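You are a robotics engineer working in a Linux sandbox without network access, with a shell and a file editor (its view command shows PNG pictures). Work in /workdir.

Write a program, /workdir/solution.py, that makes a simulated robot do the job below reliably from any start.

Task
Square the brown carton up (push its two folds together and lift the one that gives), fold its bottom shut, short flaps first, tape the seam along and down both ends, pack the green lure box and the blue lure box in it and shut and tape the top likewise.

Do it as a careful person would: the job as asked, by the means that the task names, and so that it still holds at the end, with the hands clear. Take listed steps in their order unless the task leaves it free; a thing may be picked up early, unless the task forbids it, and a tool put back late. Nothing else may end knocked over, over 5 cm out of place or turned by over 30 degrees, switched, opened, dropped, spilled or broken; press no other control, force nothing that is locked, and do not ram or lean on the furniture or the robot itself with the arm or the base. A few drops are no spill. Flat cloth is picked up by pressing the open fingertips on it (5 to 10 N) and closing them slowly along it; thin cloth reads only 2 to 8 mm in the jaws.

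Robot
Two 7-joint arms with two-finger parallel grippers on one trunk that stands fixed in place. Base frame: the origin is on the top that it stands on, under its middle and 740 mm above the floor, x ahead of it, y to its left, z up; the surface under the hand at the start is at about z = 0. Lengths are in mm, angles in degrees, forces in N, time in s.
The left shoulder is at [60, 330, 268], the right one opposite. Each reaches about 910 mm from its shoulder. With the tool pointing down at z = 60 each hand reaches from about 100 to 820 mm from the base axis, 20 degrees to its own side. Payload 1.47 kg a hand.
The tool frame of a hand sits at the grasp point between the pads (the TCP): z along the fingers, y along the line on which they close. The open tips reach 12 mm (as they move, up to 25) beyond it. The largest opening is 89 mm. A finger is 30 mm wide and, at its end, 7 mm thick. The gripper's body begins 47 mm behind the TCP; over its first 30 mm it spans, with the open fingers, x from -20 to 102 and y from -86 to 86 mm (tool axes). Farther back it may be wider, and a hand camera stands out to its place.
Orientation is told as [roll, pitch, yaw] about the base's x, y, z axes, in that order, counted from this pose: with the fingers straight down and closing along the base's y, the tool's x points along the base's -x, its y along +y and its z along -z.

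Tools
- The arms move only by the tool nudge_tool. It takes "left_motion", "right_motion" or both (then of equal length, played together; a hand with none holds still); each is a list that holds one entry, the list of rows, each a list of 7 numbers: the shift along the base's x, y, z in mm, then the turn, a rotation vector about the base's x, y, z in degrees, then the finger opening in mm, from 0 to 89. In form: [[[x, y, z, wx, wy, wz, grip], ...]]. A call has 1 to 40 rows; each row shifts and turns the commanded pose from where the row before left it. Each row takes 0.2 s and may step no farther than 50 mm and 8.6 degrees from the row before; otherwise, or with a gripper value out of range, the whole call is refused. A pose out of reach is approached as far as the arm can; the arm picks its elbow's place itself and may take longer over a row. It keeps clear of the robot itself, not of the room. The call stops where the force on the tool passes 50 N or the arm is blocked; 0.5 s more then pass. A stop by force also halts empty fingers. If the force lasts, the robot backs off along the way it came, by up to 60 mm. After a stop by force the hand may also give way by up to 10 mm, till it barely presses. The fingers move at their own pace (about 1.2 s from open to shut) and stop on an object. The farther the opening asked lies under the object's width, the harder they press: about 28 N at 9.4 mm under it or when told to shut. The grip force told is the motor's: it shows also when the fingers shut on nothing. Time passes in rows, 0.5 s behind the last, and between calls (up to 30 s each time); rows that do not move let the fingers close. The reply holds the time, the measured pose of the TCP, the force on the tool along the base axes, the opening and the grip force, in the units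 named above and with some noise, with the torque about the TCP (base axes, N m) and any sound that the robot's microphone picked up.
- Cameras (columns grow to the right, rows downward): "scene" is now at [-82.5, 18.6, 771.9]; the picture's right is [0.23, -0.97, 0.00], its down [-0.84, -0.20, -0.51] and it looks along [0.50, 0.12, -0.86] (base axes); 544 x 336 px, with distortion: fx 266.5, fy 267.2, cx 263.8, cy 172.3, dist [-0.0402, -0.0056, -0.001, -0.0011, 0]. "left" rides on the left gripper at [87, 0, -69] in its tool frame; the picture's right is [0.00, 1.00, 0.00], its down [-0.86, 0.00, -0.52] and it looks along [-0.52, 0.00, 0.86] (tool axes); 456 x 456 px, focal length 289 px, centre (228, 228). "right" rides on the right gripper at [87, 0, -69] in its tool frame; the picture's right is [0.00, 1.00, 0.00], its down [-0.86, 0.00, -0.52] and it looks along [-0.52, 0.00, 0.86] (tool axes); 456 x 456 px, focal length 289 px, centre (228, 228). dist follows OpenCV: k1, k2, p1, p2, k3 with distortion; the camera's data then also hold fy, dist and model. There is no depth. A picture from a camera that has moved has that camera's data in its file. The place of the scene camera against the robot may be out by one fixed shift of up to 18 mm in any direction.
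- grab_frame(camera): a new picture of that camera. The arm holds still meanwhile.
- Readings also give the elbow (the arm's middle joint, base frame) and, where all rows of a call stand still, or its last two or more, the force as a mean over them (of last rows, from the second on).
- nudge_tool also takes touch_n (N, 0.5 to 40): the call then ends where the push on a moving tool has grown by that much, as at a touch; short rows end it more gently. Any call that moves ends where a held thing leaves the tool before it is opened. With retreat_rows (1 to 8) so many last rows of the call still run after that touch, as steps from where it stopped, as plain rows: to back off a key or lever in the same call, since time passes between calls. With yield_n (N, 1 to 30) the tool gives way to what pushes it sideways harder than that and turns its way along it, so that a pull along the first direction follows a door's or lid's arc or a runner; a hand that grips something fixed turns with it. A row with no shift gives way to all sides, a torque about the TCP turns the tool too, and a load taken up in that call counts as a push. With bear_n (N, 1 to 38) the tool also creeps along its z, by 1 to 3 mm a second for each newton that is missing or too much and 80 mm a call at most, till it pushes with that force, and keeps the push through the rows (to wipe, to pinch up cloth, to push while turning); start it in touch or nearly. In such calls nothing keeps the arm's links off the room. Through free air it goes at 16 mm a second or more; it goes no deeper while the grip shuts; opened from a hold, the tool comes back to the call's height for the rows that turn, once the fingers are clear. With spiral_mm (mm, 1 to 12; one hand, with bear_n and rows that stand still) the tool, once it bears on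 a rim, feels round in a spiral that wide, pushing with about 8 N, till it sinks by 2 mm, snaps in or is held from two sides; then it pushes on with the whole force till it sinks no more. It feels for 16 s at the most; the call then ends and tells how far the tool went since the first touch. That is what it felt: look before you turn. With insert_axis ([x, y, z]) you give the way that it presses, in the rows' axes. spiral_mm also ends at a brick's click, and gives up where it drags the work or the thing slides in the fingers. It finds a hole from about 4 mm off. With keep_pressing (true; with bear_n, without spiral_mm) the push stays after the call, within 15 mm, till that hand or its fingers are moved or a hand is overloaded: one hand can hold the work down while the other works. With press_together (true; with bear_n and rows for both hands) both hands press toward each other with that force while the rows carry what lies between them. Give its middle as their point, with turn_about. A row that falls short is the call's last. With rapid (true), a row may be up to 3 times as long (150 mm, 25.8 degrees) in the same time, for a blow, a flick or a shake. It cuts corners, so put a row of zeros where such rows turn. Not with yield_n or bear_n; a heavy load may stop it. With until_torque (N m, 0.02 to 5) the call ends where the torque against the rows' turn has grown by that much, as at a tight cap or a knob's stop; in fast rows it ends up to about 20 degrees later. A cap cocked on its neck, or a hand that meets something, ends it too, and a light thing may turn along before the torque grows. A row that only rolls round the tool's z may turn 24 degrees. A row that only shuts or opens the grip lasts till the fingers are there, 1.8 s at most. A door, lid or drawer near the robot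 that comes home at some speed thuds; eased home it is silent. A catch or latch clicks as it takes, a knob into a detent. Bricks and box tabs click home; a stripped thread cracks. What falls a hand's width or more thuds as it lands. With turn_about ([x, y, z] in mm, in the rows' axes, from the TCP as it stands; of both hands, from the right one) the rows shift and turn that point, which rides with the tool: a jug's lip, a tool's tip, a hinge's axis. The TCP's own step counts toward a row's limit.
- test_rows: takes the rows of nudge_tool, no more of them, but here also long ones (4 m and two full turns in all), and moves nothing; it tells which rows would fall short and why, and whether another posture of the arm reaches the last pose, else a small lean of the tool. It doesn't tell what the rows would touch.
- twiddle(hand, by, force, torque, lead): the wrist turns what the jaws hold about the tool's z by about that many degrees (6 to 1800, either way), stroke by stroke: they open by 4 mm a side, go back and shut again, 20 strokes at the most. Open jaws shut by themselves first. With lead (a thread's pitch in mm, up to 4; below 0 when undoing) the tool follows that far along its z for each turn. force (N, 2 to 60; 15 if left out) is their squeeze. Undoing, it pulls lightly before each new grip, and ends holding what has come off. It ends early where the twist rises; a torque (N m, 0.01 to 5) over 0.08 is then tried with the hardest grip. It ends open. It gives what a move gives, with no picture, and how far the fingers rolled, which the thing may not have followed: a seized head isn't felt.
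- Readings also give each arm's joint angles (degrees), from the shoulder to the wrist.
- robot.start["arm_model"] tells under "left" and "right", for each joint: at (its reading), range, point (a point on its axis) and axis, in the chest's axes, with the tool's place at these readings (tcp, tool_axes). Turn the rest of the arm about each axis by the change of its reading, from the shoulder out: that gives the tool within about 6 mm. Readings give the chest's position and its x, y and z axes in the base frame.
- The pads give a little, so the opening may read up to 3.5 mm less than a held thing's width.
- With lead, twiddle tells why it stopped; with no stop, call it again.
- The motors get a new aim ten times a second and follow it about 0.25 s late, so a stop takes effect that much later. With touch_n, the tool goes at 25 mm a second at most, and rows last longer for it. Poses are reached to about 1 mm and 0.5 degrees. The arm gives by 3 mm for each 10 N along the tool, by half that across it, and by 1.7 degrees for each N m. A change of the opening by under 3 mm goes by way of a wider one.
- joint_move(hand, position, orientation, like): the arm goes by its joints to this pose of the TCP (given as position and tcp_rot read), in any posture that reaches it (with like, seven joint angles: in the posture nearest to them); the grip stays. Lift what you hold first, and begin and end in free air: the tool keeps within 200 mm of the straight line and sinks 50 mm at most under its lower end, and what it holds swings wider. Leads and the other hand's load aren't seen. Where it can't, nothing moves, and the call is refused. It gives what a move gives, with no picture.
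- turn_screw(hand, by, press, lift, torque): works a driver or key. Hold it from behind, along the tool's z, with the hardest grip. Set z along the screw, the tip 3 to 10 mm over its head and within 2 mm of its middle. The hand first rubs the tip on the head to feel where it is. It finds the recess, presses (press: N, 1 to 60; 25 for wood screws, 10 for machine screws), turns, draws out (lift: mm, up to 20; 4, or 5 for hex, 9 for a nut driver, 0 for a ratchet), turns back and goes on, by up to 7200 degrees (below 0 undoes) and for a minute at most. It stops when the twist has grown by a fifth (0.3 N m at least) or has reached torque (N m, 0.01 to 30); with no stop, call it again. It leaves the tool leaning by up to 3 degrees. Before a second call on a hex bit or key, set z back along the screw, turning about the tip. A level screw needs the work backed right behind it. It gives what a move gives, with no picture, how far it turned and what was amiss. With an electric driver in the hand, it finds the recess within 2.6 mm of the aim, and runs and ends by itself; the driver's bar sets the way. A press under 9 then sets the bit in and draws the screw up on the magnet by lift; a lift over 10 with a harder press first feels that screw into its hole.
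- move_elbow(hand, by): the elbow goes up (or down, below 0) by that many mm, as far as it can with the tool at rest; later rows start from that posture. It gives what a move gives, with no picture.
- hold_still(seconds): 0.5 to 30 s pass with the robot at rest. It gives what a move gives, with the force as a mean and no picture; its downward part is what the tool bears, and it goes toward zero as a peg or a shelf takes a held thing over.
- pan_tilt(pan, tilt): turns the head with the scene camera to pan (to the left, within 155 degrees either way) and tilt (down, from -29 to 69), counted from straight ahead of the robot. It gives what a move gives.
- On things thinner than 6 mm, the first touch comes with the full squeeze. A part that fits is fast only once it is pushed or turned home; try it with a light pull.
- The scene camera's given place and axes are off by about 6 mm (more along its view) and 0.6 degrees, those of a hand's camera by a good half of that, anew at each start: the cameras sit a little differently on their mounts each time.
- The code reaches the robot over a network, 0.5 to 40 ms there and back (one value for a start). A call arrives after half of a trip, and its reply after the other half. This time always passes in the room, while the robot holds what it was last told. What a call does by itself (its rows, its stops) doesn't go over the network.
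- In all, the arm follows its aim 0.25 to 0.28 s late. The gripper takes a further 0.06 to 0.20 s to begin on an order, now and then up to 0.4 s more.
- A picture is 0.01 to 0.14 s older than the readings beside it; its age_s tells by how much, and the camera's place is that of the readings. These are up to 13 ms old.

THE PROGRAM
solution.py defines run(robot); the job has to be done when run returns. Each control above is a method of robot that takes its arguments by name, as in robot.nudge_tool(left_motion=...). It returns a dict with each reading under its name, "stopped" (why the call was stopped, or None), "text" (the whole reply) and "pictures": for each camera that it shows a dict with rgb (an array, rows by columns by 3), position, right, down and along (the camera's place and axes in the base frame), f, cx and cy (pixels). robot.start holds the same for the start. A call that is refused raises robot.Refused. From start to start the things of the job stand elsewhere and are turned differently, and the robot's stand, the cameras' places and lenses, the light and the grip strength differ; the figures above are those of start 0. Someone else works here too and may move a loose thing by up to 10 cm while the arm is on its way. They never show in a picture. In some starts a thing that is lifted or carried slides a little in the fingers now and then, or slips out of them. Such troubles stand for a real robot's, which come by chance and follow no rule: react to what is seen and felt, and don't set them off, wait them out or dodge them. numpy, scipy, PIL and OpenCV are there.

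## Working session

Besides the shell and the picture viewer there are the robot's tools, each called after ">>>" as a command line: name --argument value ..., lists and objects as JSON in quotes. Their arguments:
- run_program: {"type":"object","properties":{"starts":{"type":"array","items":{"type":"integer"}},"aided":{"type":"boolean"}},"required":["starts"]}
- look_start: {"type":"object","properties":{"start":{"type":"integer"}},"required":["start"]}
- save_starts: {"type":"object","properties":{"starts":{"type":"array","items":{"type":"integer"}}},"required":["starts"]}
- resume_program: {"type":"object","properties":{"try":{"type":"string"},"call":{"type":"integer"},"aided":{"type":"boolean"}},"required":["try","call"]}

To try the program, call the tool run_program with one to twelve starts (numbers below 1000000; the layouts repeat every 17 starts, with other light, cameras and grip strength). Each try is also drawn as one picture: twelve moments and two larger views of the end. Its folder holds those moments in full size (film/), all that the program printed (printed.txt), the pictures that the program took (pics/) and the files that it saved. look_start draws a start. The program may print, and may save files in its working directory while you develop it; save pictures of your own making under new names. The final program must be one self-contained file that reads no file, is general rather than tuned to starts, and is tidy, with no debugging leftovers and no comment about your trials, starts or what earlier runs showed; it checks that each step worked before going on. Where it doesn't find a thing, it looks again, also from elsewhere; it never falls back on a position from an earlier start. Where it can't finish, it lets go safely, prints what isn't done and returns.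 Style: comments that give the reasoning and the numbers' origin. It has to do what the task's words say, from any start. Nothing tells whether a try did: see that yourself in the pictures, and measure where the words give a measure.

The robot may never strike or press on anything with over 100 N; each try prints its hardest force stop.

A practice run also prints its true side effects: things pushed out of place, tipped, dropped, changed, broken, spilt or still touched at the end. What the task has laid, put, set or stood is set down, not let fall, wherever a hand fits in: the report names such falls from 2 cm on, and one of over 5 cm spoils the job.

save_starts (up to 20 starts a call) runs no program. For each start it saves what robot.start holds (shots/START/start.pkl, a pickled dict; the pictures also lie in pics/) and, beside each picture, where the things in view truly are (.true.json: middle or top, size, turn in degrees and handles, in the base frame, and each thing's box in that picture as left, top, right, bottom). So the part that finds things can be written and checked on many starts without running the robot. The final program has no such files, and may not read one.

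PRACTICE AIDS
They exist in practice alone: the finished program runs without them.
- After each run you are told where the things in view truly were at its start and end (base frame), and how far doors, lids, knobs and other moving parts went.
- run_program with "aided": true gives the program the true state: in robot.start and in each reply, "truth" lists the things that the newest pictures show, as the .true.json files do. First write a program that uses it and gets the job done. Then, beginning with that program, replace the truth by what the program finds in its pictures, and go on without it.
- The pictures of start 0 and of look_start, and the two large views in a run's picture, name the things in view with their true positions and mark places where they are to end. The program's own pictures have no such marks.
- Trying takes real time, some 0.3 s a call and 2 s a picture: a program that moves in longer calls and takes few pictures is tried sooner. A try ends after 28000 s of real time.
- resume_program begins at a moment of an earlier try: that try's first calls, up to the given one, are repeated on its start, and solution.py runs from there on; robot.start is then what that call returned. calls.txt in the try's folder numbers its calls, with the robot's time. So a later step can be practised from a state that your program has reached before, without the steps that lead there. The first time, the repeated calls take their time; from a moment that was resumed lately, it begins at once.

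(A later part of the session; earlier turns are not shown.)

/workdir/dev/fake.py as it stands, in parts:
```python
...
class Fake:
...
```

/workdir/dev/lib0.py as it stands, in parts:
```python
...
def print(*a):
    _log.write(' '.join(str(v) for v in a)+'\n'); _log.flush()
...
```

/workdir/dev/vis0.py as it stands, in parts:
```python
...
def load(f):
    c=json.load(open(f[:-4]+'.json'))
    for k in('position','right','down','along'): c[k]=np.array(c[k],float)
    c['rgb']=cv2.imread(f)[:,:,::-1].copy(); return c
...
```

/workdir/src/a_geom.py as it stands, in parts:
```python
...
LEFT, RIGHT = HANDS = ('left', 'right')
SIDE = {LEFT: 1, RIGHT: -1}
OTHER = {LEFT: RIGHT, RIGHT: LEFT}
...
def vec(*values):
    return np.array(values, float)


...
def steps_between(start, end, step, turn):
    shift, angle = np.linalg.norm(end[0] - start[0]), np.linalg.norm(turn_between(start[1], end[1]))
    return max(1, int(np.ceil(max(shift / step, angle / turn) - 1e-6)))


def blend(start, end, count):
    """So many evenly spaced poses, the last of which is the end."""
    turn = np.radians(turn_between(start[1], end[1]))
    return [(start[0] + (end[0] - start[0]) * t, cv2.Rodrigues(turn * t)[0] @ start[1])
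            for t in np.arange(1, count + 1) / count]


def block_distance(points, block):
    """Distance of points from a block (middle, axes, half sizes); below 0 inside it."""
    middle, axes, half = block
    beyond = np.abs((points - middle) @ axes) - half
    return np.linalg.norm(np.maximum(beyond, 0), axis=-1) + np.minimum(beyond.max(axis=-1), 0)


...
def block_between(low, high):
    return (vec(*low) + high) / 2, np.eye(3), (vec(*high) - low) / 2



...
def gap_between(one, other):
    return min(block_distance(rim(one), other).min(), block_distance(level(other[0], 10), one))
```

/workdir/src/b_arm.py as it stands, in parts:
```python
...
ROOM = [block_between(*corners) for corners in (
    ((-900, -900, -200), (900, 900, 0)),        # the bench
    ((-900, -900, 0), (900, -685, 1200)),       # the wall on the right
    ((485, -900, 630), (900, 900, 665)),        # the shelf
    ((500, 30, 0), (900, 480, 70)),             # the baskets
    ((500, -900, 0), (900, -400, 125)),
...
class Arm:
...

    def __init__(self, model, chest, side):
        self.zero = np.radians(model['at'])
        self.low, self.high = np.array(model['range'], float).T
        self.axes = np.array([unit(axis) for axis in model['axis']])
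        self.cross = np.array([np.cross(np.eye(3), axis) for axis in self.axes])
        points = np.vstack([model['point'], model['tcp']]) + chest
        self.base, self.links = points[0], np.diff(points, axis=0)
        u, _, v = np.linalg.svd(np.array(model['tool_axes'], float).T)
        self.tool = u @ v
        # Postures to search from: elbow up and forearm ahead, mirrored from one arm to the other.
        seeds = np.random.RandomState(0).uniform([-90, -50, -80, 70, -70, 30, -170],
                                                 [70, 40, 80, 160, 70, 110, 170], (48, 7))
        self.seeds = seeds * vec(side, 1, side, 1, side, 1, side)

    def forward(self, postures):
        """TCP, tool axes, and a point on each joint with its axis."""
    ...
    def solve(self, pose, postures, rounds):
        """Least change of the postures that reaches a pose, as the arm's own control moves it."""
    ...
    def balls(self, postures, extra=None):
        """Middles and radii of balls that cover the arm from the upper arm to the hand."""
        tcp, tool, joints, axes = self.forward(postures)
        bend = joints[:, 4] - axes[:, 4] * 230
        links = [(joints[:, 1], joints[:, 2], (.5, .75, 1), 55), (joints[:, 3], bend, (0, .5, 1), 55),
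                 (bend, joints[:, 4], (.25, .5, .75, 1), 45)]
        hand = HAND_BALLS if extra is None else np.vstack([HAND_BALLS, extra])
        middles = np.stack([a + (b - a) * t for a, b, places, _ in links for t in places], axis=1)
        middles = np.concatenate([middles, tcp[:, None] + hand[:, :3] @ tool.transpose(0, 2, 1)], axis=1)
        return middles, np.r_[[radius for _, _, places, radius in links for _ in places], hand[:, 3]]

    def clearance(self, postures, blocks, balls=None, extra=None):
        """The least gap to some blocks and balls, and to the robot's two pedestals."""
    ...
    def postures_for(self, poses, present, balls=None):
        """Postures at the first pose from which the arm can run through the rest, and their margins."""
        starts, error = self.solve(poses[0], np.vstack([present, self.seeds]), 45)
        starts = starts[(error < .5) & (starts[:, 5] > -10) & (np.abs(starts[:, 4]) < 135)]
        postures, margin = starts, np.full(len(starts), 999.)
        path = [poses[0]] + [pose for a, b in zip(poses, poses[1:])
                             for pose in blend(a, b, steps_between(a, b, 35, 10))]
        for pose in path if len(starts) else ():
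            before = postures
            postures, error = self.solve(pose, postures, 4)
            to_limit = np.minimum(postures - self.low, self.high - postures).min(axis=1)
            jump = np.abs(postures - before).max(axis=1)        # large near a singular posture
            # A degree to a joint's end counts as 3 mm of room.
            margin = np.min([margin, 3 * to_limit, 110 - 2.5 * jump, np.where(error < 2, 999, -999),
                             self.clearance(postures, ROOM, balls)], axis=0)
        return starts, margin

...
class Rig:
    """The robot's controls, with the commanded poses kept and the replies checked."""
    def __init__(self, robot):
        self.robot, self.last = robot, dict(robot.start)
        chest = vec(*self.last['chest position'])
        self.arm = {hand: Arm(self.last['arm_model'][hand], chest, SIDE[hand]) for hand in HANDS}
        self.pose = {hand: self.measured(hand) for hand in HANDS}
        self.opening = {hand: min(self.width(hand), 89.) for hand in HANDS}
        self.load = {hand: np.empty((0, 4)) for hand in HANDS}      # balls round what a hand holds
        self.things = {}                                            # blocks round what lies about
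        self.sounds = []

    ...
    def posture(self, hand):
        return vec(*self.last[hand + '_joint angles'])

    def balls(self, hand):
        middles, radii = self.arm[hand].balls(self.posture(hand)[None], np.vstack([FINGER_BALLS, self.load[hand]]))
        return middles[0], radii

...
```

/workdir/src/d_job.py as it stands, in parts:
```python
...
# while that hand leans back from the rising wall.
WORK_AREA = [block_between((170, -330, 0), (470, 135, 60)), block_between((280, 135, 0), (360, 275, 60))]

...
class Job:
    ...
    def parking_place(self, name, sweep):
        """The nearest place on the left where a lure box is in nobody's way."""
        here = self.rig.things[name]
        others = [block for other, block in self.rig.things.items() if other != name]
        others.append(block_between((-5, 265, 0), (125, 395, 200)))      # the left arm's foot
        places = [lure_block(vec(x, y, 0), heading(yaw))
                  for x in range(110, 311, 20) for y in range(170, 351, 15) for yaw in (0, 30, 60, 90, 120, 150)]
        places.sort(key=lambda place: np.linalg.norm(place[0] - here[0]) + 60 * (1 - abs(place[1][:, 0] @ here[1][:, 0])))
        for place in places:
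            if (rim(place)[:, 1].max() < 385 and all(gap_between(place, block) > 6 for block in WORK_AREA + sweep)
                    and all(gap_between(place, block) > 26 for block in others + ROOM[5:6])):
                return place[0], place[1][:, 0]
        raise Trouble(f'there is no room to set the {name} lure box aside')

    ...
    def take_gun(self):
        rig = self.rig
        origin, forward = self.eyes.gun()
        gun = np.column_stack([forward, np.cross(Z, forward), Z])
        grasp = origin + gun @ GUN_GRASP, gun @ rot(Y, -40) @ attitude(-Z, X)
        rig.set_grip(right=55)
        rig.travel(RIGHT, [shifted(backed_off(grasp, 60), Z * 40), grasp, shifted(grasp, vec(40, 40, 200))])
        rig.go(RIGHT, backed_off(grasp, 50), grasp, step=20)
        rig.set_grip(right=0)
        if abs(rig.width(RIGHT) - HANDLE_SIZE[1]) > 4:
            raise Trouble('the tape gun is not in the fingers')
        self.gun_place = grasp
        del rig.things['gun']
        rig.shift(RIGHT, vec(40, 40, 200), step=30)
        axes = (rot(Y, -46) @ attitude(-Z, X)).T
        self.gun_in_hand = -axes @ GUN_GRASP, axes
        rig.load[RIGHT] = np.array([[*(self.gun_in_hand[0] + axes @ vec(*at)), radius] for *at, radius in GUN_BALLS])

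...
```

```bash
        way, top, out = -carton.along, carton.top, END + ROLLER_RADIUS

        def gun(along, height, rise):
            return self.roller_at(carton.at(0, along, top + height), way, rise)

        def roll(by, count, push, stiffness):
            for _ in range(count):
                rig.shift(RIGHT, by / count, step=5, settle=2)
                rig.press(RIGHT, push, ROLLER_FORCE, stiffness, 12, free)

        def holding(along, camera, lean, angle):
            """A fingertip on each long flap, 55 from its crease, with the hand set askew to leave room."""
            opening = float(np.clip(2 * np.sqrt(2) * ((SHORT + CARD) / 2 - 55 * sin(angle)) - 7, 55, 89))
            return on_tips(carton.at(0, along, top + 55 * cos(angle)), upright(camera, lean), opening), opening

        # The left hand shuts the long flaps near the right end; the right one reaches across it.
        askew = unit(carton.ahead + way)
        hold = holding(-75, askew, -22, 90)[0]
        rig.set_grip(left=89)
        rig.travel(LEFT, [shifted(hold, Z * 110), hold])
        for angle in (20, 45, 55, 65, 75, 85):
            pose, opening = holding(-75, askew, -22, angle)
            rig.go(LEFT, pose, grip=opening, step=8)
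        rig.press(LEFT, -Z, HOLD_FORCE, 3, 30)
        self.eyes.debug()
        start = gun(out + 12, -TAIL, 92)
        rig.travel(RIGHT, [gun(out + 25, 70, 92), start, gun(out, 15, 92), gun(END - 66, 12, 85)])
        rig.go(RIGHT, start, step=25)
        free = self.tare(RIGHT)
        rig.press(RIGHT, way, ROLLER_FORCE, 1.2, 40, free)
        self.eyes.debug()
        roll(Z * (TAIL - 12), 2, way, 1.2)
        # Round each corner the roller is lifted off, for it would jam on the step between wall and flaps.
        rig.go(RIGHT, gun(out + 4, -12, 92), gun(out + 4, 18, 88), gun(END - 12, 18, 85), step=12)
        rig.press(RIGHT, -Z, ROLLER_FORCE, 2.2, 20, free)
        roll(way * 56, 2, -Z, 2.2)
        self.eyes.debug()
        # That much tape holds the flaps, so the left hand can make way and the gun lean over.
        rig.go(RIGHT, gun(END - 68, 16, 85))
        rig.go(LEFT, shifted(rig.pose[LEFT], Z * 40), shifted(hold, Z * 70 - carton.ahead * 130), step=20)
        rig.go(LEFT, shifted(hold, Z * 70 - carton.ahead * 130 + carton.along * 95))
        rig.go(RIGHT, gun(END - 68, 16, 45))
        rig.press(RIGHT, -Z, ROLLER_FORCE, 1.8, 20, free)
        roll(way * (2 * END - 68 - 10), 4, -Z, 1.8)
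        self.eyes.debug()
        rig.go(RIGHT, gun(10 - END, 18, 42))
        hold = holding(70, askew, -22, 90)[0]
        rig.go(LEFT, shifted(hold, Z * 60), shifted(hold, Z * 5), step=25)
        rig.press(LEFT, -Z, HOLD_FORCE, 3, 30)
        rig.go(RIGHT, gun(-out - 4, 18, 40), gun(-out - 4, -13, 40), step=12)
        rig.press(RIGHT, -way, ROLLER_FORCE, 1.7, 25, free)
        roll(-Z * (TAIL - 13), 2, -way, 1.7)
        self.eyes.debug()
        # Drawn off the wall, the tape parts on the blade.
        rig.go(RIGHT, gun(-out - 30, -TAIL, 40), gun(-out - 80, 70 - TAIL, 40), gun(-out - 110, 110, 40), step=20)
        rig.go(LEFT, shifted(hold, Z * 30), shifted(hold, Z * 120), step=20)
        rig.things['carton'] = carton.block(top)
        self.rest(LEFT)
        self.return_gun()

    # ----- turning over and packing -----

    def turn_over(self):
        """Squeeze the end walls between the fingertips and roll the carton toward the robot."""
        rig = self.rig
        carton = self.eyes.standing(HALF_OPEN)
        squeeze = {LEFT: 0., RIGHT: 0.}

        def at(hand, t, gap=0.):
            # The wrists stay above and ahead of the fingertips all the way, so the hands tilt over
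            # from one edge of their tips to the other.
            yaw = rot(Z, wrap(90 - yaw_of(carton.along)) * t)
            inward, up = -SIDE[hand] * (yaw @ carton.along), yaw @ rot(carton.along, 20 - 180 * t) @ Z
            tilt = np.interp(t, (0, .42, 1), (45, 0, -38))
            axes, edge = attitude(inward * cos(tilt) - up * sin(tilt), -up), 15 * np.sign(tilt)
            middle = carton.middle + (WORK_PLACE - carton.middle) * t + X * 50 * sin(180 * t)
            middle[2] = np.interp(t, (0, .15, .5, .8, 1), (HALF_OPEN, 155, 185, 140, HALF_SHUT + 10))
            touch = middle - inward * (END + gap - squeeze[hand]) + up * edge
            return touch - axes @ vec(-edge, 0, tip_length(60)), axes

        def keep_squeeze(t):
            for _ in range(10):
                missing = 14 - sum(SIDE[hand] * rig.force(hand)[1] for hand in HANDS) / 2
                if abs(missing) < 2.5:
                    return
                for hand in HANDS:
                    squeeze[hand] += np.clip(missing / 5, -2, 2)
                rig.move({hand: [at(hand, t)] for hand in HANDS}, settle=2)
            raise Trouble('the hands find no hold on the carton')

        rig.set_grip(left=60, right=60)
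        for hand in HANDS:
            rig.travel(hand, [shifted(at(hand, 0, 40), Z * 80)] + [at(hand, t) for t in np.linspace(0, 1, 13)])
        rig.move({hand: [at(hand, 0, 25), at(hand, 0, 4)] for hand in HANDS}, step=20)
        rig.move({hand: [at(hand, 0)] for hand in HANDS}, step=2, settle=2)
        keep_squeeze(0)
        for leg in np.linspace(0, 1, 31)[1:].reshape(6, 5):
            rig.move({hand: [at(hand, t) for t in leg] for hand in HANDS}, step=15, settle=2)
            self.eyes.debug()
            keep_squeeze(leg[-1])
        free = sum(rig.force(hand)[2] for hand in HANDS)
        for _ in range(12):
            rig.move({hand: [shifted(rig.pose[hand], -Z * 2)] for hand in HANDS}, settle=3)
            if sum(rig.force(hand)[2] for hand in HANDS) > free + 3:
                break
        rig.move({hand: [shifted(rig.pose[hand], Y * SIDE[hand] * 20), shifted(rig.pose[hand], vec(0, SIDE[hand] * 40, 130))]
                  for hand in HANDS}, step=20)
        rig.things['carton'] = Carton(WORK_PLACE, Y, HALF_SHUT).block(HALF_SHUT + HALF_OPEN)
        self.rest(RIGHT, LEFT)

    def pack(self):
        """The hand only fits into the middle of the carton, so one box goes on the other."""
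        rig = self.rig
        for layer, name in enumerate(LURES):
            carton = self.eyes.standing(HALF_SHUT)
            goal = carton.at(0, 0, 2 * CARD + LURE_BOX[2] * (layer + .5))
            hand, end = self.take_lure(name, goal, carton.along, 190)
            rig.shift(hand, Z * 190, step=30)
            rig.go(hand, (level(end[0], rig.pose[hand][0][2]), end[1]))
            self.put_lure(hand, end, 60)
            self.eyes.debug()
            rig.shift(hand, Z * 190, step=25)
            self.rest(hand)

    def steps(self):
        return [('look over the bench', self.survey), ('make room', self.make_room),
                ('slide the carton into place', self.place_flat), ('square the carton up', self.square_up),
                ('stand it bottom up', self.stand_up), ('set it square', self.set_square),
                ('fold the bottom', self.fold_bottom), ('tape the bottom', lambda: self.tape(HALF_OPEN)),
                ('turn the carton over', self.turn_over), ('pack the lure boxes', self.pack),
                ('fold the top', self.fold_top), ('tape the top', lambda: self.tape(HALF_SHUT))]
E
python3 - <<'E'
s=open('/workdir/src/a_geom.py').read()
s=s.replace("GUN_GRASP = np","GUN_BALLS = [(141, -50, 29, 28), (100, -30, 29, 35), (34, 10, 29, 62), (-70, -17, 29, 20),\n             (-110, -17, 29, 20), (-145, -17, 29, 20)]     # middles and radii that cover it\nGUN_GRASP = np")
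s=s.replace("WORK_PLACE = np","DRAG_AT = 130.                                # from there to the fingers that slide it\nWORK_PLACE = np")
s=s.replace("LURE_BOX = np.array([165., 50., 32.])","LURE_BOX = np.array([165., 50., 32.])\nLURES = ('green', 'blue')")
open('/workdir/src/a_geom.py','w').write(s)
E
cd ../dev; cat > truth_eyes.py <<'E'

class Eyes:
    """dev: everything from the truth"""
    def __init__(s,rig): s.rig=rig; s.mem={}
    def look(s,cam='scene'):
        s.rig.call('grab_frame',camera=cam)
        for t in s.rig.last.get('truth',[]): s.mem[t['name']]=t
    def T(s,key): return next(t for n,t in s.mem.items() if n.endswith(key))
    def survey(s):
        s.look()
        for n in LURES: s.lure(n,0)
        s.gun(0); s.flat(0)
    def lure(s,name,look=1):
        if look: s.look()
        t=s.T(name+' lure box'); m,a=vec(*t['centre']),heading(t['yaw']); s.rig.things[name]=lure_block(m,a); return m,a
    def gun(s,look=1):
        if look: s.look()
        t=s.T('tape gun'); a=heading(t['yaw']); c=level(t['centre'])
        s.rig.things['gun']=(c+Z*29,np.column_stack([a,np.cross(Z,a),Z]),vec(154,63,29)); return c,a
    def flat(s,look=1):
        if look: s.look()
        w=s.T('back wall'); v=unit(level(-vec(*w['axis']))); u=np.cross(Z,v); f=level(w['pivot'])+u*FLAT
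        s.rig.things['carton']=flat_block(f,u); log('flat',f,yaw_of(u)); return f,u
    def lying(s):
        s.look(); w=s.T('back wall'); v=unit(level(-vec(*w['axis']))); u=np.cross(Z,v); th=180-w['now']
        f=level(w['pivot'])+u*(220+150*cos(th)); log('lying',f,yaw_of(u),th)
        b=flat_block(f,u); s.rig.things['carton']=(b[0]+Z*55,b[1],b[2]+Z*55)
        return f,u,th
    def end_walls(s):
        s.look(); s.brief(); return level(s.T('left wall')['centre']),level(s.T('right wall')['centre'])
    def standing(s,waist):
        s.look(); s.brief()
        l,r=vec(*s.T('left wall')['centre']),vec(*s.T('right wall')['centre']); f=s.T('brown carton'); w=s.T('back wall')
        u=heading(f['yaw']); u*=np.sign(u[1]); c=Carton((vec(*f['centre'])+w['centre'])/2,u,waist)
        s.rig.things['carton']=c.block(waist+HALF_OPEN); log('standing',c.middle,yaw_of(u)); return c
    def brief(s):
        out=[]
        for t in s.rig.last.get('truth',[]):
            n=t['name']
            if 'brown carton ' in n and 'now' in t:
                n=''.join(w[0] for w in n.replace('brown carton ','').split())
                out.append(f"{n}:{t['now']}"+(f"@{[int(v) for v in t['centre']]}".replace(' ','') if n in('bw','lw') else ''))
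            elif n=='brown carton' or 'lure' in n: out.append(f"{n[:5]}@{[int(v) for v in t['centre']]}y{t['yaw']}t{t['tilt']}".replace(' ',''))
        log('  T',' '.join(sorted(out)))
    def debug(s):
        s.look(); s.brief()
E
cat > harness.py <<'E'

_log=open('log.txt','w')
np.set_printoptions(precision=1,suppress=True,linewidth=220)
def log(*a):
    _log.write(' '.join(f'{v:.1f}' if isinstance(v,float) else str(v) for v in a)+'\n'); _log.flush()
_N=[0]
_call=Rig.call
def _logged(self,control,**k):
    n=len(self.sounds); r=_call(self,control,**k); _N[0]+=1
    if control!='grab_frame':
        hs=[h for h in HANDS if h+'_motion' in k or k.get('hand')==h]
        log(f"#{_N[0]} {r['time_s']:.0f}s",control[:5],*[f"{h[0].upper()} {np.round(self.measured(h)[0]).astype(int)} F{self.force(h)} w{self.width(h)}"+(f" q{self.posture(h).astype(int)}" if control=='joint_move' else '') for h in hs],
            {a:b for a,b in k.items() if a in('touch_n','bear_n')} or '',*self.sounds[n:],'' if not r['stopped'] else 'STOP '+r['stopped'][11:75], 'OUT OF REACH' if 'out of reach' in r['text'] else '')
    return r
Rig.call=_logged
def run(robot):
    import pickle,traceback
    if 'arm_model' not in robot.start or 'chest position' not in robot.start:
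        d=pickle.load(open('/workdir/shots/7/start.pkl','rb'))
        for k in('arm_model','chest position'): robot.start.setdefault(k,d[k])
    _N[0]=CALL0
    job=Job(robot)
    try:
        if FIRST: prepare(job)
        for i,(name,step) in enumerate(job.steps()):
            if FIRST<=i<=LAST: log('=====',i,name,'call',_N[0]); step()
        log('===== end call',_N[0])
    except Exception:
        log(traceback.format_exc()[-900:]); job.eyes.debug()
def prepare(job):
    e=job.eyes; e.look()
    for n in LURES: e.lure(n,0)
    e.gun(0)
    for h in HANDS:
        if job.rig.last[h+'_grip_force']>10: job.rig.opening[h]=0
E
cat > b <<'E'
#!/bin/bash
# b first last call0 [extra files]: build solution.py
cd /workdir; f=$1; l=$2; c=$3; shift 3
( cat src/a_geom.py src/b_arm.py ${EYES:-dev/truth_eyes.py} src/d_job.py dev/harness.py; for x in "$@"; do cat dev/$x; done; echo "FIRST,LAST,CALL0=$f,$l,$c" ) > solution.py; python3 -m py_compile solution.py && echo ok
E
chmod +x b; ./b 0 99 0
cat > fake.py <<'E'
"""kinematic dry run of the whole job"""
import sys,pickle,json,time,numpy as np,os
os.chdir('/tmp')
src=''.join(open('/workdir/src/'+f).read() for f in('a_geom.py','b_arm.py'))+'''
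class Eyes: pass
'''+open('/workdir/src/d_job.py').read()
exec(src)
np.set_printoptions(precision=0,suppress=True,linewidth=200)
class Fake:
    class Refused(Exception): pass
    def __init__(s,n):
        s.start=pickle.load(open(f'/workdir/shots/{n}/start.pkl','rb')); s.st=dict(s.start); s.worst={}; s.t=0
        s.q={h:vec(*s.st[h+'_joint angles']) for h in HANDS}; s.g={h:89 for h in HANDS}
    def rep(s,stop=None,text=''):
        for h in HANDS:
            p,R=[v[0] for v in s.rig.arm[h].forward(s.q[h][None])[:2]]
            s.st[h+'_position']=p; s.st[h+'_tcp_rot']=Rotation.from_matrix(R@TOOL_DOWN.T).as_euler('xyz',degrees=True); s.st[h+'_joint angles']=s.q[h]
            s.st[h+'_width']=s.g[h] if s.g[h]>0 else s.held; s.st[h+'_wrist_force']=vec(0,14*SIDE[h],0)
        s.st['stopped']=stop; s.st['text']=text; return dict(s.st)
    def note(s,k,v):
        f=sys._getframe()
        while f and (f.f_code.co_name in('note','check','nudge_tool','joint_move','call','move','go','shift','travel','set_grip','rest','<lambda>')): f=f.f_back
        if v<s.worst.get(k,(999,))[0]: s.worst[k]=(round(v),f.f_code.co_name+':'+src.split('\n')[f.f_lineno-1].strip()[:50])
    def check(s):
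        B={h:s.rig.arm[h].balls(s.q[h][None],s.rig.load[h]) for h in HANDS}
        a,b=B[LEFT],B[RIGHT]
        s.note('arms',(np.linalg.norm(a[0][0][:,None]-b[0][0],axis=2)-a[1][:,None]-b[1]).min())
        for h in HANDS:
            arm=s.rig.arm[h]; s.note('room',arm.clearance(s.q[h][None],ROOM)[0]); s.note('limit',np.minimum(s.q[h]-arm.low,arm.high-s.q[h]).min())
    def nudge_tool(s,**k):
        hs=[h for h in HANDS if h+'_motion' in k]; P={h:s.rig.pose[h] for h in hs}; rows={h:k[h+'_motion'][0] for h in hs}; n=len(rows[hs[0]]); assert n<=40
        if 'touch_n' in k: n=max(1,int(n*.55))
        for i in range(n):
            for h in hs:
                r=np.array(rows[h][i]); assert np.linalg.norm(r[:3])<=50 and np.linalg.norm(r[3:6])<=8.6 and 0<=r[6]<=89,r
                P[h]=(P[h][0]+r[:3],cv2.Rodrigues(np.radians(r[3:6]))[0]@P[h][1]); s.g[h]=r[6]
                q,e=s.rig.arm[h].solve(P[h],s.q[h][None],8); s.note('jump',40-np.abs(q[0]-s.q[h]).max()); s.q[h]=q[0]
                if e[0]>2: return s.rep(None,'out of reach')
            s.check(); s.t+=.2
        s.t+=.5
        return s.rep('as was asked' if 'touch_n' in k else None)
    def joint_move(s,hand,position,orientation,like):
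        q0=s.q[hand]
        for t in np.linspace(0,1,12): s.q[hand]=q0+(np.array(like)-q0)*t; s.check()
        s.t+=4
        if VERB: print('     jm',hand,np.array(position),np.array(like))
        return s.rep()
    def hold_still(s,seconds): s.t+=seconds; return s.rep()
    def pan_tilt(s,**k): return s.rep()
class FE:
    def __init__(s,rig,n):
        s.rig=rig; T=json.load(open(f'/workdir/shots/{n}/pics/000_scene.true.json'))['things']; s.T={t['name']:t for t in T}
        t=s.T['brown carton inside']; s.u=heading(t['yaw']+180); v=np.cross(s.u,Z)
        s.f=level(t['top'])+v*41+s.u*110
    def survey(s):
        for n in LURES:
            t=s.T[n+' lure box']; s.rig.things[n]=lure_block(t['centre'],heading(t['yaw']))
        s.gun(); s.flat()
    def lure(s,n): b=s.rig.things[n]; return b[0],b[1][:,0]
    def gun(s):
        t=s.T.get('red tape gun',{'yaw':0,'centre':[220,-520,0]}); a=heading(t['yaw']); c=level(t['centre']); s.rig.things['gun']=(c+Z*29,np.column_stack([a,np.cross(Z,a),Z]),vec(154,63,29)); return c,a
    def flat(s):
        if s.rig.robot.dragged: s.f,s.u=SQUARING_FOLD,Y
        s.rig.things['carton']=flat_block(s.f,s.u); return s.f,s.u
    def lying(s):
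        b=flat_block(s.f,s.u); s.rig.things['carton']=(b[0]+Z*55,b[1],b[2]+Z*55); return s.f,s.u,50
    def end_walls(s): return vec(252,70,0),vec(335,-138,0)
    def standing(s,w): c=Carton(WORK_PLACE,Y,w); s.rig.things['carton']=c.block(w+HALF_OPEN); return c
    def debug(s): pass
Rig.press=lambda self,*a,**k:0
VERB='-v' in sys.argv
_n=Fake.nudge_tool
def nudge_tool(s,**k):
    if 'bear_n' in k: s.dragged=True
    return _n(s,**k)
Fake.nudge_tool=nudge_tool
def go(n,only=None):
    r=Fake(n); r.dragged=False; job=Job.__new__(Job); job.rig=r.rig=Rig(r); job.eyes=FE(job.rig,n)
    for i,(name,step) in enumerate(job.steps()):
        if only and i not in only: continue
        r.worst={}; r.held={1:50,9:50,7:22,11:22}.get(i,3.6); t0=time.time()
        try: step(); err=''
        except Trouble as e:
            import traceback; err='!! '+str(e)+' @ '+' / '.join(f.line[:70] for f in traceback.extract_tb(e.__traceback__)[1:2] if f.line)+' '+' / '.join(src.split('\n')[f.lineno-1].strip()[:70] for f in traceback.extract_tb(e.__traceback__)[1:-1])
        bad={k:v for k,v in r.worst.items() if v[0]<{'limit':4,'jump':15}.get(k,8)}
        if VERB or err or bad: print(n,i,name,f'sim {r.t:.0f} cpu {time.time()-t0:.1f}',{k:v[0] for k,v in r.worst.items()},bad or '',err)
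        if err: break
if __name__=='__main__':
    only=[int(x) for x in os.environ['ONLY'].split(',')] if 'ONLY' in os.environ else None
    for n in [int(a) for a in sys.argv[1:] if a!='-v']: go(n,only)
E
python3 fake.py 12 -v
```

```text
ok
     jm left [226. 306. 137.] [ 33. -38. -34. 160.  -9.  78. -78.]
     jm left [300. 450. 330.] [-32. -42.   4. 135.   3.  86. -30.]
     jm right [ 340. -480.  340.] [-137.   52.  137.  125.  -33.   97.    8.]
12 0 look over the bench sim 12 cpu 0.7 {'arms': 347, 'room': 30, 'limit': 21}  
12 1 make room sim 12 cpu 0.6 {}  !! there is no room to set the green lure box aside @  goal, along = self.parking_place(name, sweep)
```

```bash
cd /workdir/src; python3 - <<'E'
s=open('b_arm.py').read()
s=s.replace("starts = starts[(error < .5) & (starts[:, 5] > -10) & (np.abs(starts[:, 4]) < 135)]","starts = starts[(error < .5) & (starts[:, 5] > -10) & (np.abs(starts[:, [2, 4]]) < 125).all(axis=1)]")
open('b_arm.py','w').write(s)
s=open('d_job.py').read()
s=s.replace("""WORK_AREA = [block_between((170, -330, 0), (470, 135, 60)), block_between((280, 135, 0), (360, 275, 60))]""",
"""WORK_AREA = [block_between((70, -330, 0), (470, 20, 60)), block_between((190, 20, 0), (470, 135, 60)),
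             block_between((285, 135, 0), (355, 270, 60))]""")
s=s.replace("for x in range(110, 311, 20) for y in range(170, 351, 15) for yaw","for x in range(70, 311, 15) for y in range(60, 361, 15) for yaw")
s=s.replace("all(gap_between(place, block) > 26 for block in others + ROOM[5:6])):","all(gap_between(place, block) > 22 for block in others + ROOM[5:6])):")
s=s.replace("others.append(block_between((-5, 265, 0), (125, 395, 200)))      # the left arm's foot","others.append(block_between((-100, 270, 0), (120, 395, 200)))      # the left arm's foot\n        others.append(block_between((-100, -50, 0), (30, 50, 200)))        # the mast's")
open('d_job.py','w').write(s)
E
cd ../dev; python3 fake.py 12 -v
```

```text
     jm left [226. 306. 137.] [ 33. -38. -34. 160.  -9.  78. -78.]
     jm left [300. 450. 330.] [-32. -42.   4. 135.   3.  86. -30.]
     jm right [ 325. -323.  274.] [-74.   5.  94. 117. -20. 116. -97.]
     jm right [ 340. -480.  340.] [-74. -39.  32. 126.  19.  88. -49.]
12 0 look over the bench sim 16 cpu 0.9 {'arms': 285, 'room': 30, 'limit': 21}  
     jm left [311. 237. 147.] [-36. -76.  64. 159.  51.  76.  47.]
     jm left [300. 450. 330.] [-64. -47.  24. 134.  17.  90. -47.]
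12 1 make room sim 34 cpu 2.4 {'arms': 176, 'room': 24, 'limit': 14, 'jump': 31}  
     jm left [ 175. -138.  135.] [-34. -31. 103. 120.  37.  58. -17.]
     jm left [300. 450. 330.] [-64. -47.  24. 134.  17.  90. -47.]
12 2 slide the carton into place sim 50 cpu 0.4 {'arms': 66, 'room': 20, 'limit': 47, 'jump': 29}  
     jm left [320. 133. 156.] [-38. -62.  65. 148.  56.  79.  81.]
     jm right [ 320. -291.  156.] [-31. -49.  41. 160.  30.  63.  75.]
     jm right [ 340. -480.  340.] [-38. -32.   7. 127.   4.  84. -32.]
     jm left [300. 450. 330.] [-64. -47.  24. 134.  17.  90. -47.]
12 3 square the carton up sim 120 cpu 0.8 {'jump': 29, 'arms': 168, 'room': 12, 'limit': 12}  
12 4 stand it bottom up sim 121 cpu 0.2 {'jump': 40, 'arms': 268, 'room': 42, 'limit': 47}  !! the left hand cannot reach [170.  -1. 181.] @  rig.travel(LEFT, [above, pinch] + righted + turned + [hanging])
```

```bash
cd /workdir/dev; python3 - <<'E'
s=open('fake.py').read()
s=s.replace("Rig.press=lambda","""def why(rig,hand,poses,other):
    arm=rig.arm[hand]; st,m=arm.postures_for(poses,rig.posture(hand),other)
    print('   why',hand,len(st),np.sort(m)[::-1][:5])
    path=[poses[0]]+[p for a,b in zip(poses,poses[1:]) for p in blend(a,b,steps_between(a,b,35,10))]
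    for k in np.argsort(-m)[:3]:
        q=st[k][None]; W={}
        for i,p in enumerate(path):
            b=q; q,e=arm.solve(p,q,4); mid,rad=arm.balls(q)
            d={'lim':3*np.minimum(q-arm.low,arm.high-q).min(),'jump':110-2.5*np.abs(q-b).max(),'err':999 if e[0]<2 else -999,'ped':arm.clearance(q,ROOM[:1])[0]}
            for j,bl in enumerate(ROOM): d[f'R{j}']=(block_distance(mid[0],bl)-rad).min()
            if other is not None: d['other']=(np.linalg.norm(mid[0][:,None]-other[0],axis=2)-rad[:,None]-other[1]).min()
            for a,v in d.items():
                if v<25 and v<W.get(a,(999,))[0]: W[a]=(round(v),i,p[0],q[0])
        print('     ',st[k],W)
_tr=Rig.travel
def travel(self,hand,poses,mind_other=True):
    if WHY and self.arm[hand].postures_for(poses,self.posture(hand),self.balls(OTHER[hand]) if mind_other else None)[1].max(initial=-999)<10: why(self,hand,poses,self.balls(OTHER[hand]) if mind_other else None)
    _tr(self,hand,poses,mind_other)
Rig.travel=travel
WHY='-w' in sys.argv
Rig.press=lambda""").replace("if a!='-v']","if a[0]!='-']")
open('fake.py','w').write(s)
E
python3 fake.py 12 -w
```

```text
   why left 41 [-28. -29. -30. -36. -37.]
      [ -8. -26.  92. 127.  -8.  77.  74.] {'ped': (-25, 0, array([170.,  -1., 181.]), array([ -8., -26.,  92., 127.,  -8.,  77.,  74.])), 'R8': (-28, 0, array([170.,  -1., 181.]), array([ -8., -26.,  92., 127.,  -8.,  77.,  74.])), 'lim': (16, 10, array([208., 103., 105.]), array([ 39., -45.,  47., 176.,   7.,  32.,  72.])), 'R7': (-2, 26, array([280.,  81., 261.]), array([ 32.,  13.,  -6., 107.,  30., 116.,  21.]))}
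      [ -8. -26.  92. 127.  -7.  77.  73.] {'ped': (-24, 0, array([170.,  -1., 181.]), array([ -8., -26.,  92., 127.,  -7.,  77.,  73.])), 'R8': (-29, 0, array([170.,  -1., 181.]), array([ -8., -26.,  92., 127.,  -7.,  77.,  73.])), 'lim': (16, 10, array([208., 103., 105.]), array([ 38., -45.,  47., 176.,   7.,  32.,  72.])), 'R7': (-2, 26, array([280.,  81., 261.]), array([ 31.,  13.,  -5., 107.,  30., 116.,  21.]))}
      [ -8. -21.  94. 127. -12.  78.  77.] {'ped': (-30, 0, array([170.,  -1., 181.]), array([ -8., -21.,  94., 127., -12.,  78.,  77.])), 'R8': (-23, 0, array([170.,  -1., 181.]), array([ -8., -21.,  94., 127., -12.,  78.,  77.])), 'lim': (16, 10, array([208., 103., 105.]), array([ 40., -43.,  44., 176.,   2.,  32.,  75.])), 'R7': (-1, 26, array([280.,  81., 261.]), array([ 35.,  13., -10., 107.,  30., 116.,  20.]))}
12 4 stand it bottom up sim 121 cpu 1.5 {'jump': 40, 'arms': 268, 'room': 42, 'limit': 47}  !! the left hand cannot reach [170.  -1. 181.] @  rig.travel(LEFT, [above, pinch] + righted + turned + [hanging]) / 
```

```bash
cd /workdir/dev; python3 - <<'E'
import sys; sys.argv=['x']
from fake import *
r=Fake(12); rig=Rig(r); a=rig.arm[LEFT]
for q in ([ -8., -26.,  92., 127.,  -8.,  77.,  74.],[ 32.,  13.,  -6., 107.,  30., 116.,  21.]):
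    q=np.array([q]); m,rad=a.balls(q); f=a.forward(q); print(f[0],np.round(f[1]*100),f[2]); print(np.c_[m[0],rad,block_distance(m[0],ROOM[7])-rad,block_distance(m[0],ROOM[8])-rad].T)
print(ROOM[7])
E
```

```text
[[171.  -1. 181.]] [[[ 88.   1.  47.]
  [-24. -85.  47.]
  [ 40. -53. -75.]]] [[[ 60. 330. 268.]
  [ 60. 330. 268.]
  [-67. 312. 531.]
  [-62. 260. 530.]
  [ 36. -49. 396.]
  [ 36. -49. 396.]
  [100. -71. 293.]]]
[[  -4.  -35.  -67.  -62.   27.  116.   96.   76.   56.   36.   48.   70.   91.  110.  129.  136.  135.  208.   86.]
 [ 321.  317.  312.  260.   18. -223. -180. -136.  -93.  -49. -123. -102.  -81.  -62.  -43.  -75.    2.  -60.  -41.]
 [ 399.  465.  531.  530.  400.  269.  300.  332.  364.  396.  376.  342.  308.  278.  248.  214.  261.  275.  244.]
 [  55.   55.   55.   55.   55.   55.   45.   45.   45.   45.   48.   48.   48.   48.   42.   35.   35.   27.   25.]
 [ 580.  639.  700.  682.  515.  367.  412.  446.  481.  516.  491.  454.  417.  384.  358.  338.  366.  324.  406.]
 [ 231.  227.  222.  170.  -28.  161.  125.   79.   34.   -7.   51.   45.   48.   56.   76.   94.   90.  173.   50.]]
[[280.  80. 263.]] [[[ 47.   1. -88.]
  [ -9. -99.  -6.]
  [-88.  10. -47.]]] [[[ 60. 330. 268.]
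  [ 60. 330. 268.]
  [116. 295. 553.]
  [162. 273. 542.]
  [464. 127. 438.]
  [464. 127. 438.]
  [412.  88. 333.]]]
[[ 88. 102. 116. 162. 403. 644. 599. 554. 509. 464. 509. 470. 430. 395. 359. 346. 346. 390. 354.]
 [313. 304. 295. 273. 157.  42.  63.  85. 106. 127.  95.  92.  90.  87.  85.  40. 129.  77.  90.]
 [411. 482. 553. 542. 432. 323. 352. 380. 409. 438. 385. 364. 343. 324. 305. 303. 294. 226. 347.]
 [ 55.  55.  55.  55.  55.  55.  45.  45.  45.  45.  48.  48.  48.  48.  42.  35.  35.  27.  25.]
 [514. 539. 565. 517. 236.   1.  47.  95. 145. 199. 125. 143. 163. 181. 204. 220. 217. 148. 251.]
 [236. 235. 234. 238. 367. 582. 550. 509. 468. 430. 462. 421. 380. 344. 313. 304. 315. 352. 328.]]
(array([ 620., -170.,   75.]), array([[ 1.,  0.,  1.],
       [ 0.,  1.,  0.],
       [-1.,  0.,  1.]]), array([100., 270., 165.]))
```

```bash
cd /workdir/dev; sed -i 's/bend = joints\[:, 4\] - axes\[:, 4\] \* 230/bend = joints[:, 4] + axes[:, 4] * 230/' ../src/b_arm.py; cat kin.py | head -30; python3 fake.py 12 -w -v
```

```text
class Arm:
    def __init__(s,m,chest):
        s.q0=np.radians(m['at']); s.rng=np.array(m['range'],float)
        s.pt=np.array(m['point'],float)+chest; s.ax=np.array([unit(a) for a in m['axis']])
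        s.tcp=np.array(m['tcp'],float)+chest
        s.K=[np.array([[0,-k[2],k[1]],[k[2],0,-k[0]],[-k[1],k[0],0]]) for k in s.ax]; s.K=np.array(s.K); s.K2=s.K@s.K
        U,_,V=np.linalg.svd(np.array(m['tool_axes']).T); s.Rt=U@V
    def fk(s,q):
        a=(np.radians(q)-s.q0)[:,None,None]; Ri=np.eye(3)+np.sin(a)*s.K+(1-np.cos(a))*s.K2
        Rs=[np.eye(3)]
        for r in Ri: Rs.append(Rs[-1]@r)
        Rs=np.array(Rs)
        P=s.pt[0]+np.cumsum(np.einsum('kij,kj->ki',Rs,np.diff(np.vstack([s.pt[0],s.pt,s.tcp]),axis=0)),axis=0)
        return P[7],Rs[7]@s.Rt,P[:7],np.einsum('kij,kj->ki',Rs[:7],s.ax)
    def ik(s,p,R,q,it=60,margin=3,bias=None):
        q=np.array(q,float)
        for i in range(it):
            p0,R0,P,W=s.fk(q)
            e=np.concatenate([p-p0,200*cv2.Rodrigues(R@R0.T)[0][:,0]])
            err=np.linalg.norm(e)
            if err<.3 and (bias is None or i>it-15): break
            J=np.vstack([np.cross(W,p0-P).T,200*W.T])
            if err>80:e*=80/err
            Ji=J.T@np.linalg.inv(J@J.T+100*np.eye(6))
            dq=np.degrees(Ji@e)
            if bias is not None and i<=it-15: dq+=(np.eye(7)-Ji@J)@(bias(q))
            q=np.clip(q+dq,s.rng[:,0]+margin,s.rng[:,1]-margin)
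        return q,err
     jm left [300. 450. 330.] [ 40. -60. -36. 132. -32. 101.  14.]
     jm right [ 325. -323.  274.] [-74.   5.  94. 117. -20. 116. -97.]
     jm right [ 340. -480.  340.] [-74. -39.  32. 126.  19.  88. -49.]
12 0 look over the bench sim 12 cpu 1.4 {'arms': 406, 'room': 12, 'limit': 38}  
     jm left [311. 237. 147.] [-26. -61.  57. 161.  38.  64.  58.]
     jm left [300. 450. 330.] [ 14. -48. -25. 134. -19.  91.  -4.]
12 1 make room sim 30 cpu 5.0 {'arms': 176, 'room': 12, 'limit': 12, 'jump': 30}  
     jm left [ 175. -138.  135.] [ 63.   9.  13. 122.  -3.  49.  11.]
     jm left [300. 450. 330.] [-25. -41.  -1. 135.  -0.  86. -26.]
12 2 slide the carton into place sim 46 cpu 1.1 {'arms': 66, 'room': 12, 'limit': 46, 'jump': 33}  
     jm left [320. 133. 156.] [-26. -44.  58. 150.  43.  64.  92.]
     jm right [ 320. -291.  156.] [-31. -49.  41. 160.  30.  63.  75.]
     jm right [ 340. -480.  340.] [-38. -32.   7. 127.   4.  84. -32.]
     jm left [300. 450. 330.] [-32. -42.   4. 135.   3.  86. -30.]
12 3 square the carton up sim 116 cpu 1.6 {'jump': 27, 'arms': 187, 'room': 11, 'limit': 12}  
     jm left [170.  -1. 181.] [ 22.   8.  71. 125. -33.  88.  98.]
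12 4 stand it bottom up sim 130 cpu 0.9 {'jump': 19, 'arms': 66, 'room': 13, 'limit': 5}  
     jm right [ 335. -138.  316.] [ 25. -28.   8. 129.   4.  79.  31.]
     jm right [ 340. -480.  340.] [-27. -31.  -1. 127.  -1.  84. -28.]
     jm left [300. 450. 330.] [-25. -41.  -1. 135.  -0.  86. -26.]
12 5 set it square sim 175 cpu 1.6 {'jump': 34, 'arms': 64, 'room': 13, 'limit': 24}  
     jm right [ 300. -189.  301.] [ 21. -45.   0. 144.  12.  77. 109.]
     jm left [300. 119. 301.] [-19. -50.  36. 137.  39.  87.  94.]
     jm right [ 340. -480.  340.] [-30. -31.   1. 127.   1.  84. -29.]
     jm left [300. 450. 330.] [-21. -42.  -4. 135.  -2.  86. -24.]
     jm right [419. -35. 297.] [ 97.  17. -72.  95.  22.  92.  23.]
     jm left [181. -35. 297.] [  42.  -25.   31.  128.   -0.   69. -108.]
     jm right [ 340. -480.  340.] [-17. -32.  -8. 127.  -4.  84. -23.]
     jm left [300. 450. 330.] [-25. -41.  -1. 135.  -0.  86. -26.]
12 6 fold the bottom sim 230 cpu 3.2 {'jump': 32, 'arms': -11, 'room': 12, 'limit': 22} {'arms': (-11, 'fold_pair:rig.move({hand: [shifted(at(hand, 0), outward[hand')} 
   why right 35 [-24. -27. -28. -29. -31.]
      [-101.  -31.  -17.  168.   30.   64. -134.] {'R1': (-24, 9, array([ 167., -503.,  232.]), array([ -96.,  -65.,   -8.,  169.,   32.,   86., -105.])), 'ped': (-8, 3, array([ 127., -543.,   32.]), array([ -86.,  -10.,  -17.,  171.,   56.,   45., -153.])), 'R0': (-8, 3, array([ 127., -543.,   32.]), array([ -86.,  -10.,  -17.,  171.,   56.,   45., -153.])), 'lim': (14, 5, array([ 141., -530.,   99.]), array([ -92.,  -36.,  -14.,  176.,   38.,   56., -130.]))}
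      [ -66.  -50.  -60.  170.   -5.   57. -106.] {'R1': (-27, 0, array([  89., -544.,  118.]), array([ -66.,  -50.,  -60.,  170.,   -5.,   57., -106.])), 'lim': (8, 5, array([ 141., -530.,   99.]), array([ -64.,  -50.,  -55.,  178.,   -1.,   48., -103.])), 'ped': (1, 3, array([ 127., -543.,   32.]), array([ -38.,  -35.,  -84.,  175.,    2.,   29., -117.])), 'R0': (1, 3, array([ 127., -543.,   32.]), array([ -38.,  -35.,  -84.,  175.,    2.,   29., -117.])), 'R8': (-22, 9, array([ 167., -503.,  232.]), array([-67., -76., -32., 171.,   9.,  75., -80.]))}
      [ -71.  -45.  -53.  170.    3.   57. -112.] {'R1': (-23, 8, array([ 161., -510.,  199.]), array([-75., -69., -30., 174.,  12.,  71., -91.])), 'lim': (8, 5, array([ 141., -530.,   99.]), array([ -69.,  -46.,  -47.,  178.,    9.,   48., -110.])), 'ped': (-2, 3, array([ 127., -543.,   32.]), array([ -39.,  -30.,  -77.,  175.,   17.,   29., -127.])), 'R0': (-2, 3, array([ 127., -543.,   32.]), array([ -39.,  -30.,  -77.,  175.,   17.,   29., -127.])), 'R8': (-28, 9, array([ 167., -503.,  232.]), array([-73., -73., -26., 170.,  15.,  76., -87.]))}
12 7 tape the bottom sim 230 cpu 0.8 {'jump': 40, 'arms': 424, 'room': 12, 'limit': 46}  !! the right hand cannot reach [  89. -544.  118.] @  ('fold the bottom', self.fold_bottom), ('tape the bottom', lambda: sel / self.take_gun() / rig.travel(RIGHT, [shifted(backed_off(grasp, 60), Z * 40), grasp, shif / 
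```

```bash
cd /workdir/dev; python3 - <<'E'
import pickle,numpy as np
for n in (0,3,7,12):
    m=pickle.load(open(f'/workdir/shots/{n}/start.pkl','rb'))['arm_model']
    for h in m:
        P=np.array(m[h]['point']);A=np.array(m[h]['axis'])
        print(n,h,np.round((P[3]-P[4])@A[4]),np.round(np.linalg.norm(P[3]-P[4])),np.round(A[0]), m[h]['at'])
E
python3 - <<'E'
import sys; sys.argv=['x']; sys.path.insert(0,'/workdir/dev')
from fake import *
r=Fake(12); rig=Rig(r); a=rig.arm[RIGHT]
for q in ([-73,-78,-19,170,20,80,-81],[-74,-42,-48,169,8,57,-116],[-40,-26,-72,174,26,30,-132]):
    q=np.array([q],float); m,rad=a.balls(q); f=a.forward(q); print(f[0]); print(np.c_[m[0],rad,block_distance(m[0],ROOM[1])-rad,block_distance(m[0],ROOM[8])-rad].T)
E
```

```text
0 left 343.0 351.0 [ 0.  0. -1.] [81.76, -51.4, -56.77, 126.7, -40.93, 88.28, -140.37]
0 right -343.0 351.0 [0. 0. 1.] [103.27, -33.82, -85.1, 104.49, -34.22, 80.63, -154.51]
3 left 343.0 351.0 [ 0.  0. -1.] [41.06, -13.21, -2.71, 112.8, -0.62, 80.4, -141.45]
3 right -343.0 351.0 [0. 0. 1.] [66.54, -43.06, -51.57, 129.3, -32.67, 82.28, -151.19]
7 left 343.0 351.0 [ 0.  0. -1.] [45.92, -17.13, -8.69, 120.53, -2.77, 76.47, -141.76]
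7 right -342.0 351.0 [0. 0. 1.] [75.3, -38.26, -43.08, 123.68, -25.08, 86.61, -139.44]
12 left 343.0 351.0 [ 0.  0. -1.] [84.52, -42.28, -49.89, 126.69, -31.12, 84.57, -133.51]
12 right -343.0 351.0 [0. 0. 1.] [-69.58, 67.53, 104.89, 108.21, -63.9, 96.08, -136.89]
[[ 186. -484.  251.]]
[[  18.   -3.  -24.  -37.   19.   76.   62.   48.   35.   21.   23.   51.   79.  104.  130.  139.  139.  202.   89.]
 [-193. -124.  -56.  -71. -353. -635. -580. -524. -468. -412. -487. -487. -486. -486. -485. -530. -440. -485. -486.]
 [ 298.  313.  329.  377.  401.  425.  428.  430.  433.  436.  453.  418.  383.  352.  321.  309.  309.  367.  307.]
 [  55.   55.   55.   55.   55.   55.   45.   45.   45.   45.   48.   48.   48.   48.   42.   35.   35.   27.   25.]
 [ 437.  506.  574.  559.  277.   -5.   60.  116.  172.  228.  150.  150.  151.  151.  158.  120.  210.  173.  174.]
 [ 103.   34.  -34.  -19.  264.  550.  503.  446.  389.  333.  405.  407.  410.  414.  425.  478.  391.  465.  433.]]
[[  84. -550.  122.]]
[[  33.   19.    6.  -24.  -27.  -30.  -35.  -39.  -43.  -47.  -80.  -51.  -23.    2.   28.   38.   36.  100.  -13.]
 [-236. -189. -141. -177. -417. -656. -612. -568. -524. -481. -550. -550. -550. -550. -550. -595. -505. -548. -550.]
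 [ 377.  431.  485.  509.  347.  185.  222.  259.  296.  333.  324.  289.  254.  223.  192.  181.  180.  238.  178.]
 [  55.   55.   55.   55.   55.   55.   45.   45.   45.   45.   48.   48.   48.   48.   42.   35.   35.   27.   25.]
 [ 394.  441.  489.  453.  213.  -26.   28.   72.  116.  159.   87.   87.   87.   87.   93.   55.  145.  110.  110.]
 [ 148.  100.   52.   87.  327.  566.  532.  488.  444.  401.  467.  467.  467.  467.  473.  525.  435.  493.  490.]]
[[ 125. -548.   32.]]
[[  11.  -14.  -38.  -59.    8.   75.   58.   41.   24.    7.  -40.  -12.   17.   42.   68.   78.   77.  140.   27.]
 [-289. -268. -247. -295. -436. -577. -556. -534. -513. -491. -548. -548. -548. -548. -548. -593. -503. -547. -548.]
 [ 399.  465.  531.  538.  295.   52.  103.  153.  204.  255.  233.  198.  163.  132.  102.   90.   90.  148.   88.]
 [  55.   55.   55.   55.   55.   55.   45.   45.   45.   45.   48.   48.   48.   48.   42.   35.   35.   27.   25.]
 [ 341.  362.  383.  335.  194.   53.   84.  106.  127.  149.   89.   89.   89.   89.   95.   57.  147.  111.  112.]
 [ 199.  178.  157.  205.  346.  490.  477.  455.  433.  411.  465.  465.  465.  466.  473.  526.  436.  500.  488.]]
```

```bash
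cd /workdir/dev; python3 - <<'E'
s=open('../src/b_arm.py').read()
s=s.replace("bend = joints[:, 4] + axes[:, 4] * 230","bend = joints[:, 4] + axes[:, 4] * self.to_bend")
s=s.replace("""        # Postures to search from: elbow up and forearm ahead, mirrored from one arm to the other.
        seeds = np.random.RandomState(0).uniform([-90, -50, -80, 70, -70, 30, -170],
                                                 [70, 40, 80, 160, 70, 110, 170], (48, 7))
        self.seeds = seeds * vec(side, 1, side, 1, side, 1, side)
""","""        self.to_bend = -230 * np.sign(self.links[3] @ self.axes[4])     # the forearm is cranked
        # Postures to search from: elbow up and forearm ahead.
        self.seeds = np.random.RandomState(0).uniform([-70, -50, -80, 70, -70, 30, -170],
                                                      [90, 40, 80, 160, 70, 110, 170], (48, 7))
""").replace("def __init__(self, model, chest, side):","def __init__(self, model, chest):").replace(", chest, SIDE[hand])",", chest)")
open('../src/b_arm.py','w').write(s)
s=open('../src/d_job.py').read()
s=s.replace("vec(40, 40, 200)","vec(150, 30, 150)")
open('../src/d_job.py','w').write(s)
E
python3 fake.py 12 -w -v
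```

```text
     jm left [300. 450. 330.] [ 39. -60. -36. 132. -31. 100.  13.]
     jm right [ 340. -480.  340.] [-82. -42.  36. 126.  23.  90. -54.]
12 0 look over the bench sim 8 cpu 0.3 {'arms': 425, 'room': 44, 'limit': 38}  
     jm left [311. 237. 147.] [-25. -59.  57. 161.  37.  63.  59.]
     jm left [300. 450. 330.] [ 18. -49. -27. 134. -20.  92.  -2.]
12 1 make room sim 26 cpu 2.7 {'arms': 148, 'room': 40, 'limit': 12, 'jump': 30}  
     jm left [ 175. -138.  135.] [ 68.   9.   8. 122.  -2.  49.  11.]
     jm left [300. 450. 330.] [-28. -41.   1. 135.   1.  86. -27.]
12 2 slide the carton into place sim 42 cpu 0.7 {'arms': 43, 'room': 52, 'limit': 46, 'jump': 33}  
     jm left [320. 133. 156.] [-23. -42.  56. 150.  41.  62.  94.]
     jm right [ 320. -291.  156.] [-32. -49.  42. 160.  31.  64.  74.]
     jm right [ 340. -480.  340.] [-38. -32.   7. 127.   4.  84. -32.]
     jm left [300. 450. 330.] [-29. -41.   1. 135.   1.  86. -28.]
12 3 square the carton up sim 112 cpu 1.1 {'jump': 27, 'arms': 187, 'room': 34, 'limit': 13}  
     jm left [170.  -1. 181.] [ 21.   8.  72. 125. -33.  88.  98.]
12 4 stand it bottom up sim 126 cpu 0.5 {'jump': 19, 'arms': 65, 'room': 23, 'limit': 5}  
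     jm right [ 335. -138.  316.] [-12. -36.  35. 128.  20.  83.  15.]
     jm right [ 340. -480.  340.] [-10. -32. -13. 127.  -7.  85. -20.]
     jm left [300. 450. 330.] [-23. -41.  -2. 135.  -2.  86. -25.]
12 5 set it square sim 171 cpu 0.7 {'jump': 34, 'arms': 65, 'room': 14, 'limit': 26}  
     jm right [ 300. -189.  301.] [ -9. -49.  20. 142.  27.  84.  92.]
     jm left [300. 119. 301.] [-20. -51.  36. 137.  39.  87.  93.]
     jm right [ 340. -480.  340.] [ -8. -33. -15. 127.  -8.  85. -20.]
     jm left [300. 450. 330.] [-22. -42.  -3. 135.  -2.  86. -24.]
     jm right [419. -35. 297.] [ 94.  15. -67.  96.  20.  92.  25.]
     jm left [181. -35. 297.] [  44.  -25.   30.  128.   -1.   69. -108.]
     jm right [ 340. -480.  340.] [  2. -34. -21. 127. -12.  86. -15.]
     jm left [300. 450. 330.] [-22. -42.  -3. 135.  -2.  86. -24.]
12 6 fold the bottom sim 226 cpu 1.5 {'jump': 32, 'arms': -11, 'room': 14, 'limit': 24} {'arms': (-11, 'fold_pair:rig.move({hand: [shifted(at(hand, 0), outward[hand')} 
     jm right [ 207. -487.  268.] [ -3. -66. -40. 147. -17.  91. -42.]
     jm right [  89. -544.  118.] [ -50. -106.  -87.  165.  -55.   88.  -62.]
     jm left [ 304. -114.  301.] [-10. -26.  65. 122.  26.  50.  -1.]
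   why right 0 []
12 7 tape the bottom sim 250 cpu 1.1 {'jump': 31, 'arms': 272, 'room': 21, 'limit': 5}  !! the right hand cannot reach [303. 156. 424.] @  ('fold the bottom', self.fold_bottom), ('tape the bottom', lambda: sel / rig.travel(RIGHT, [gun(out + 25, 70, 92), start, gun(out, 15, 92), gun / 
```

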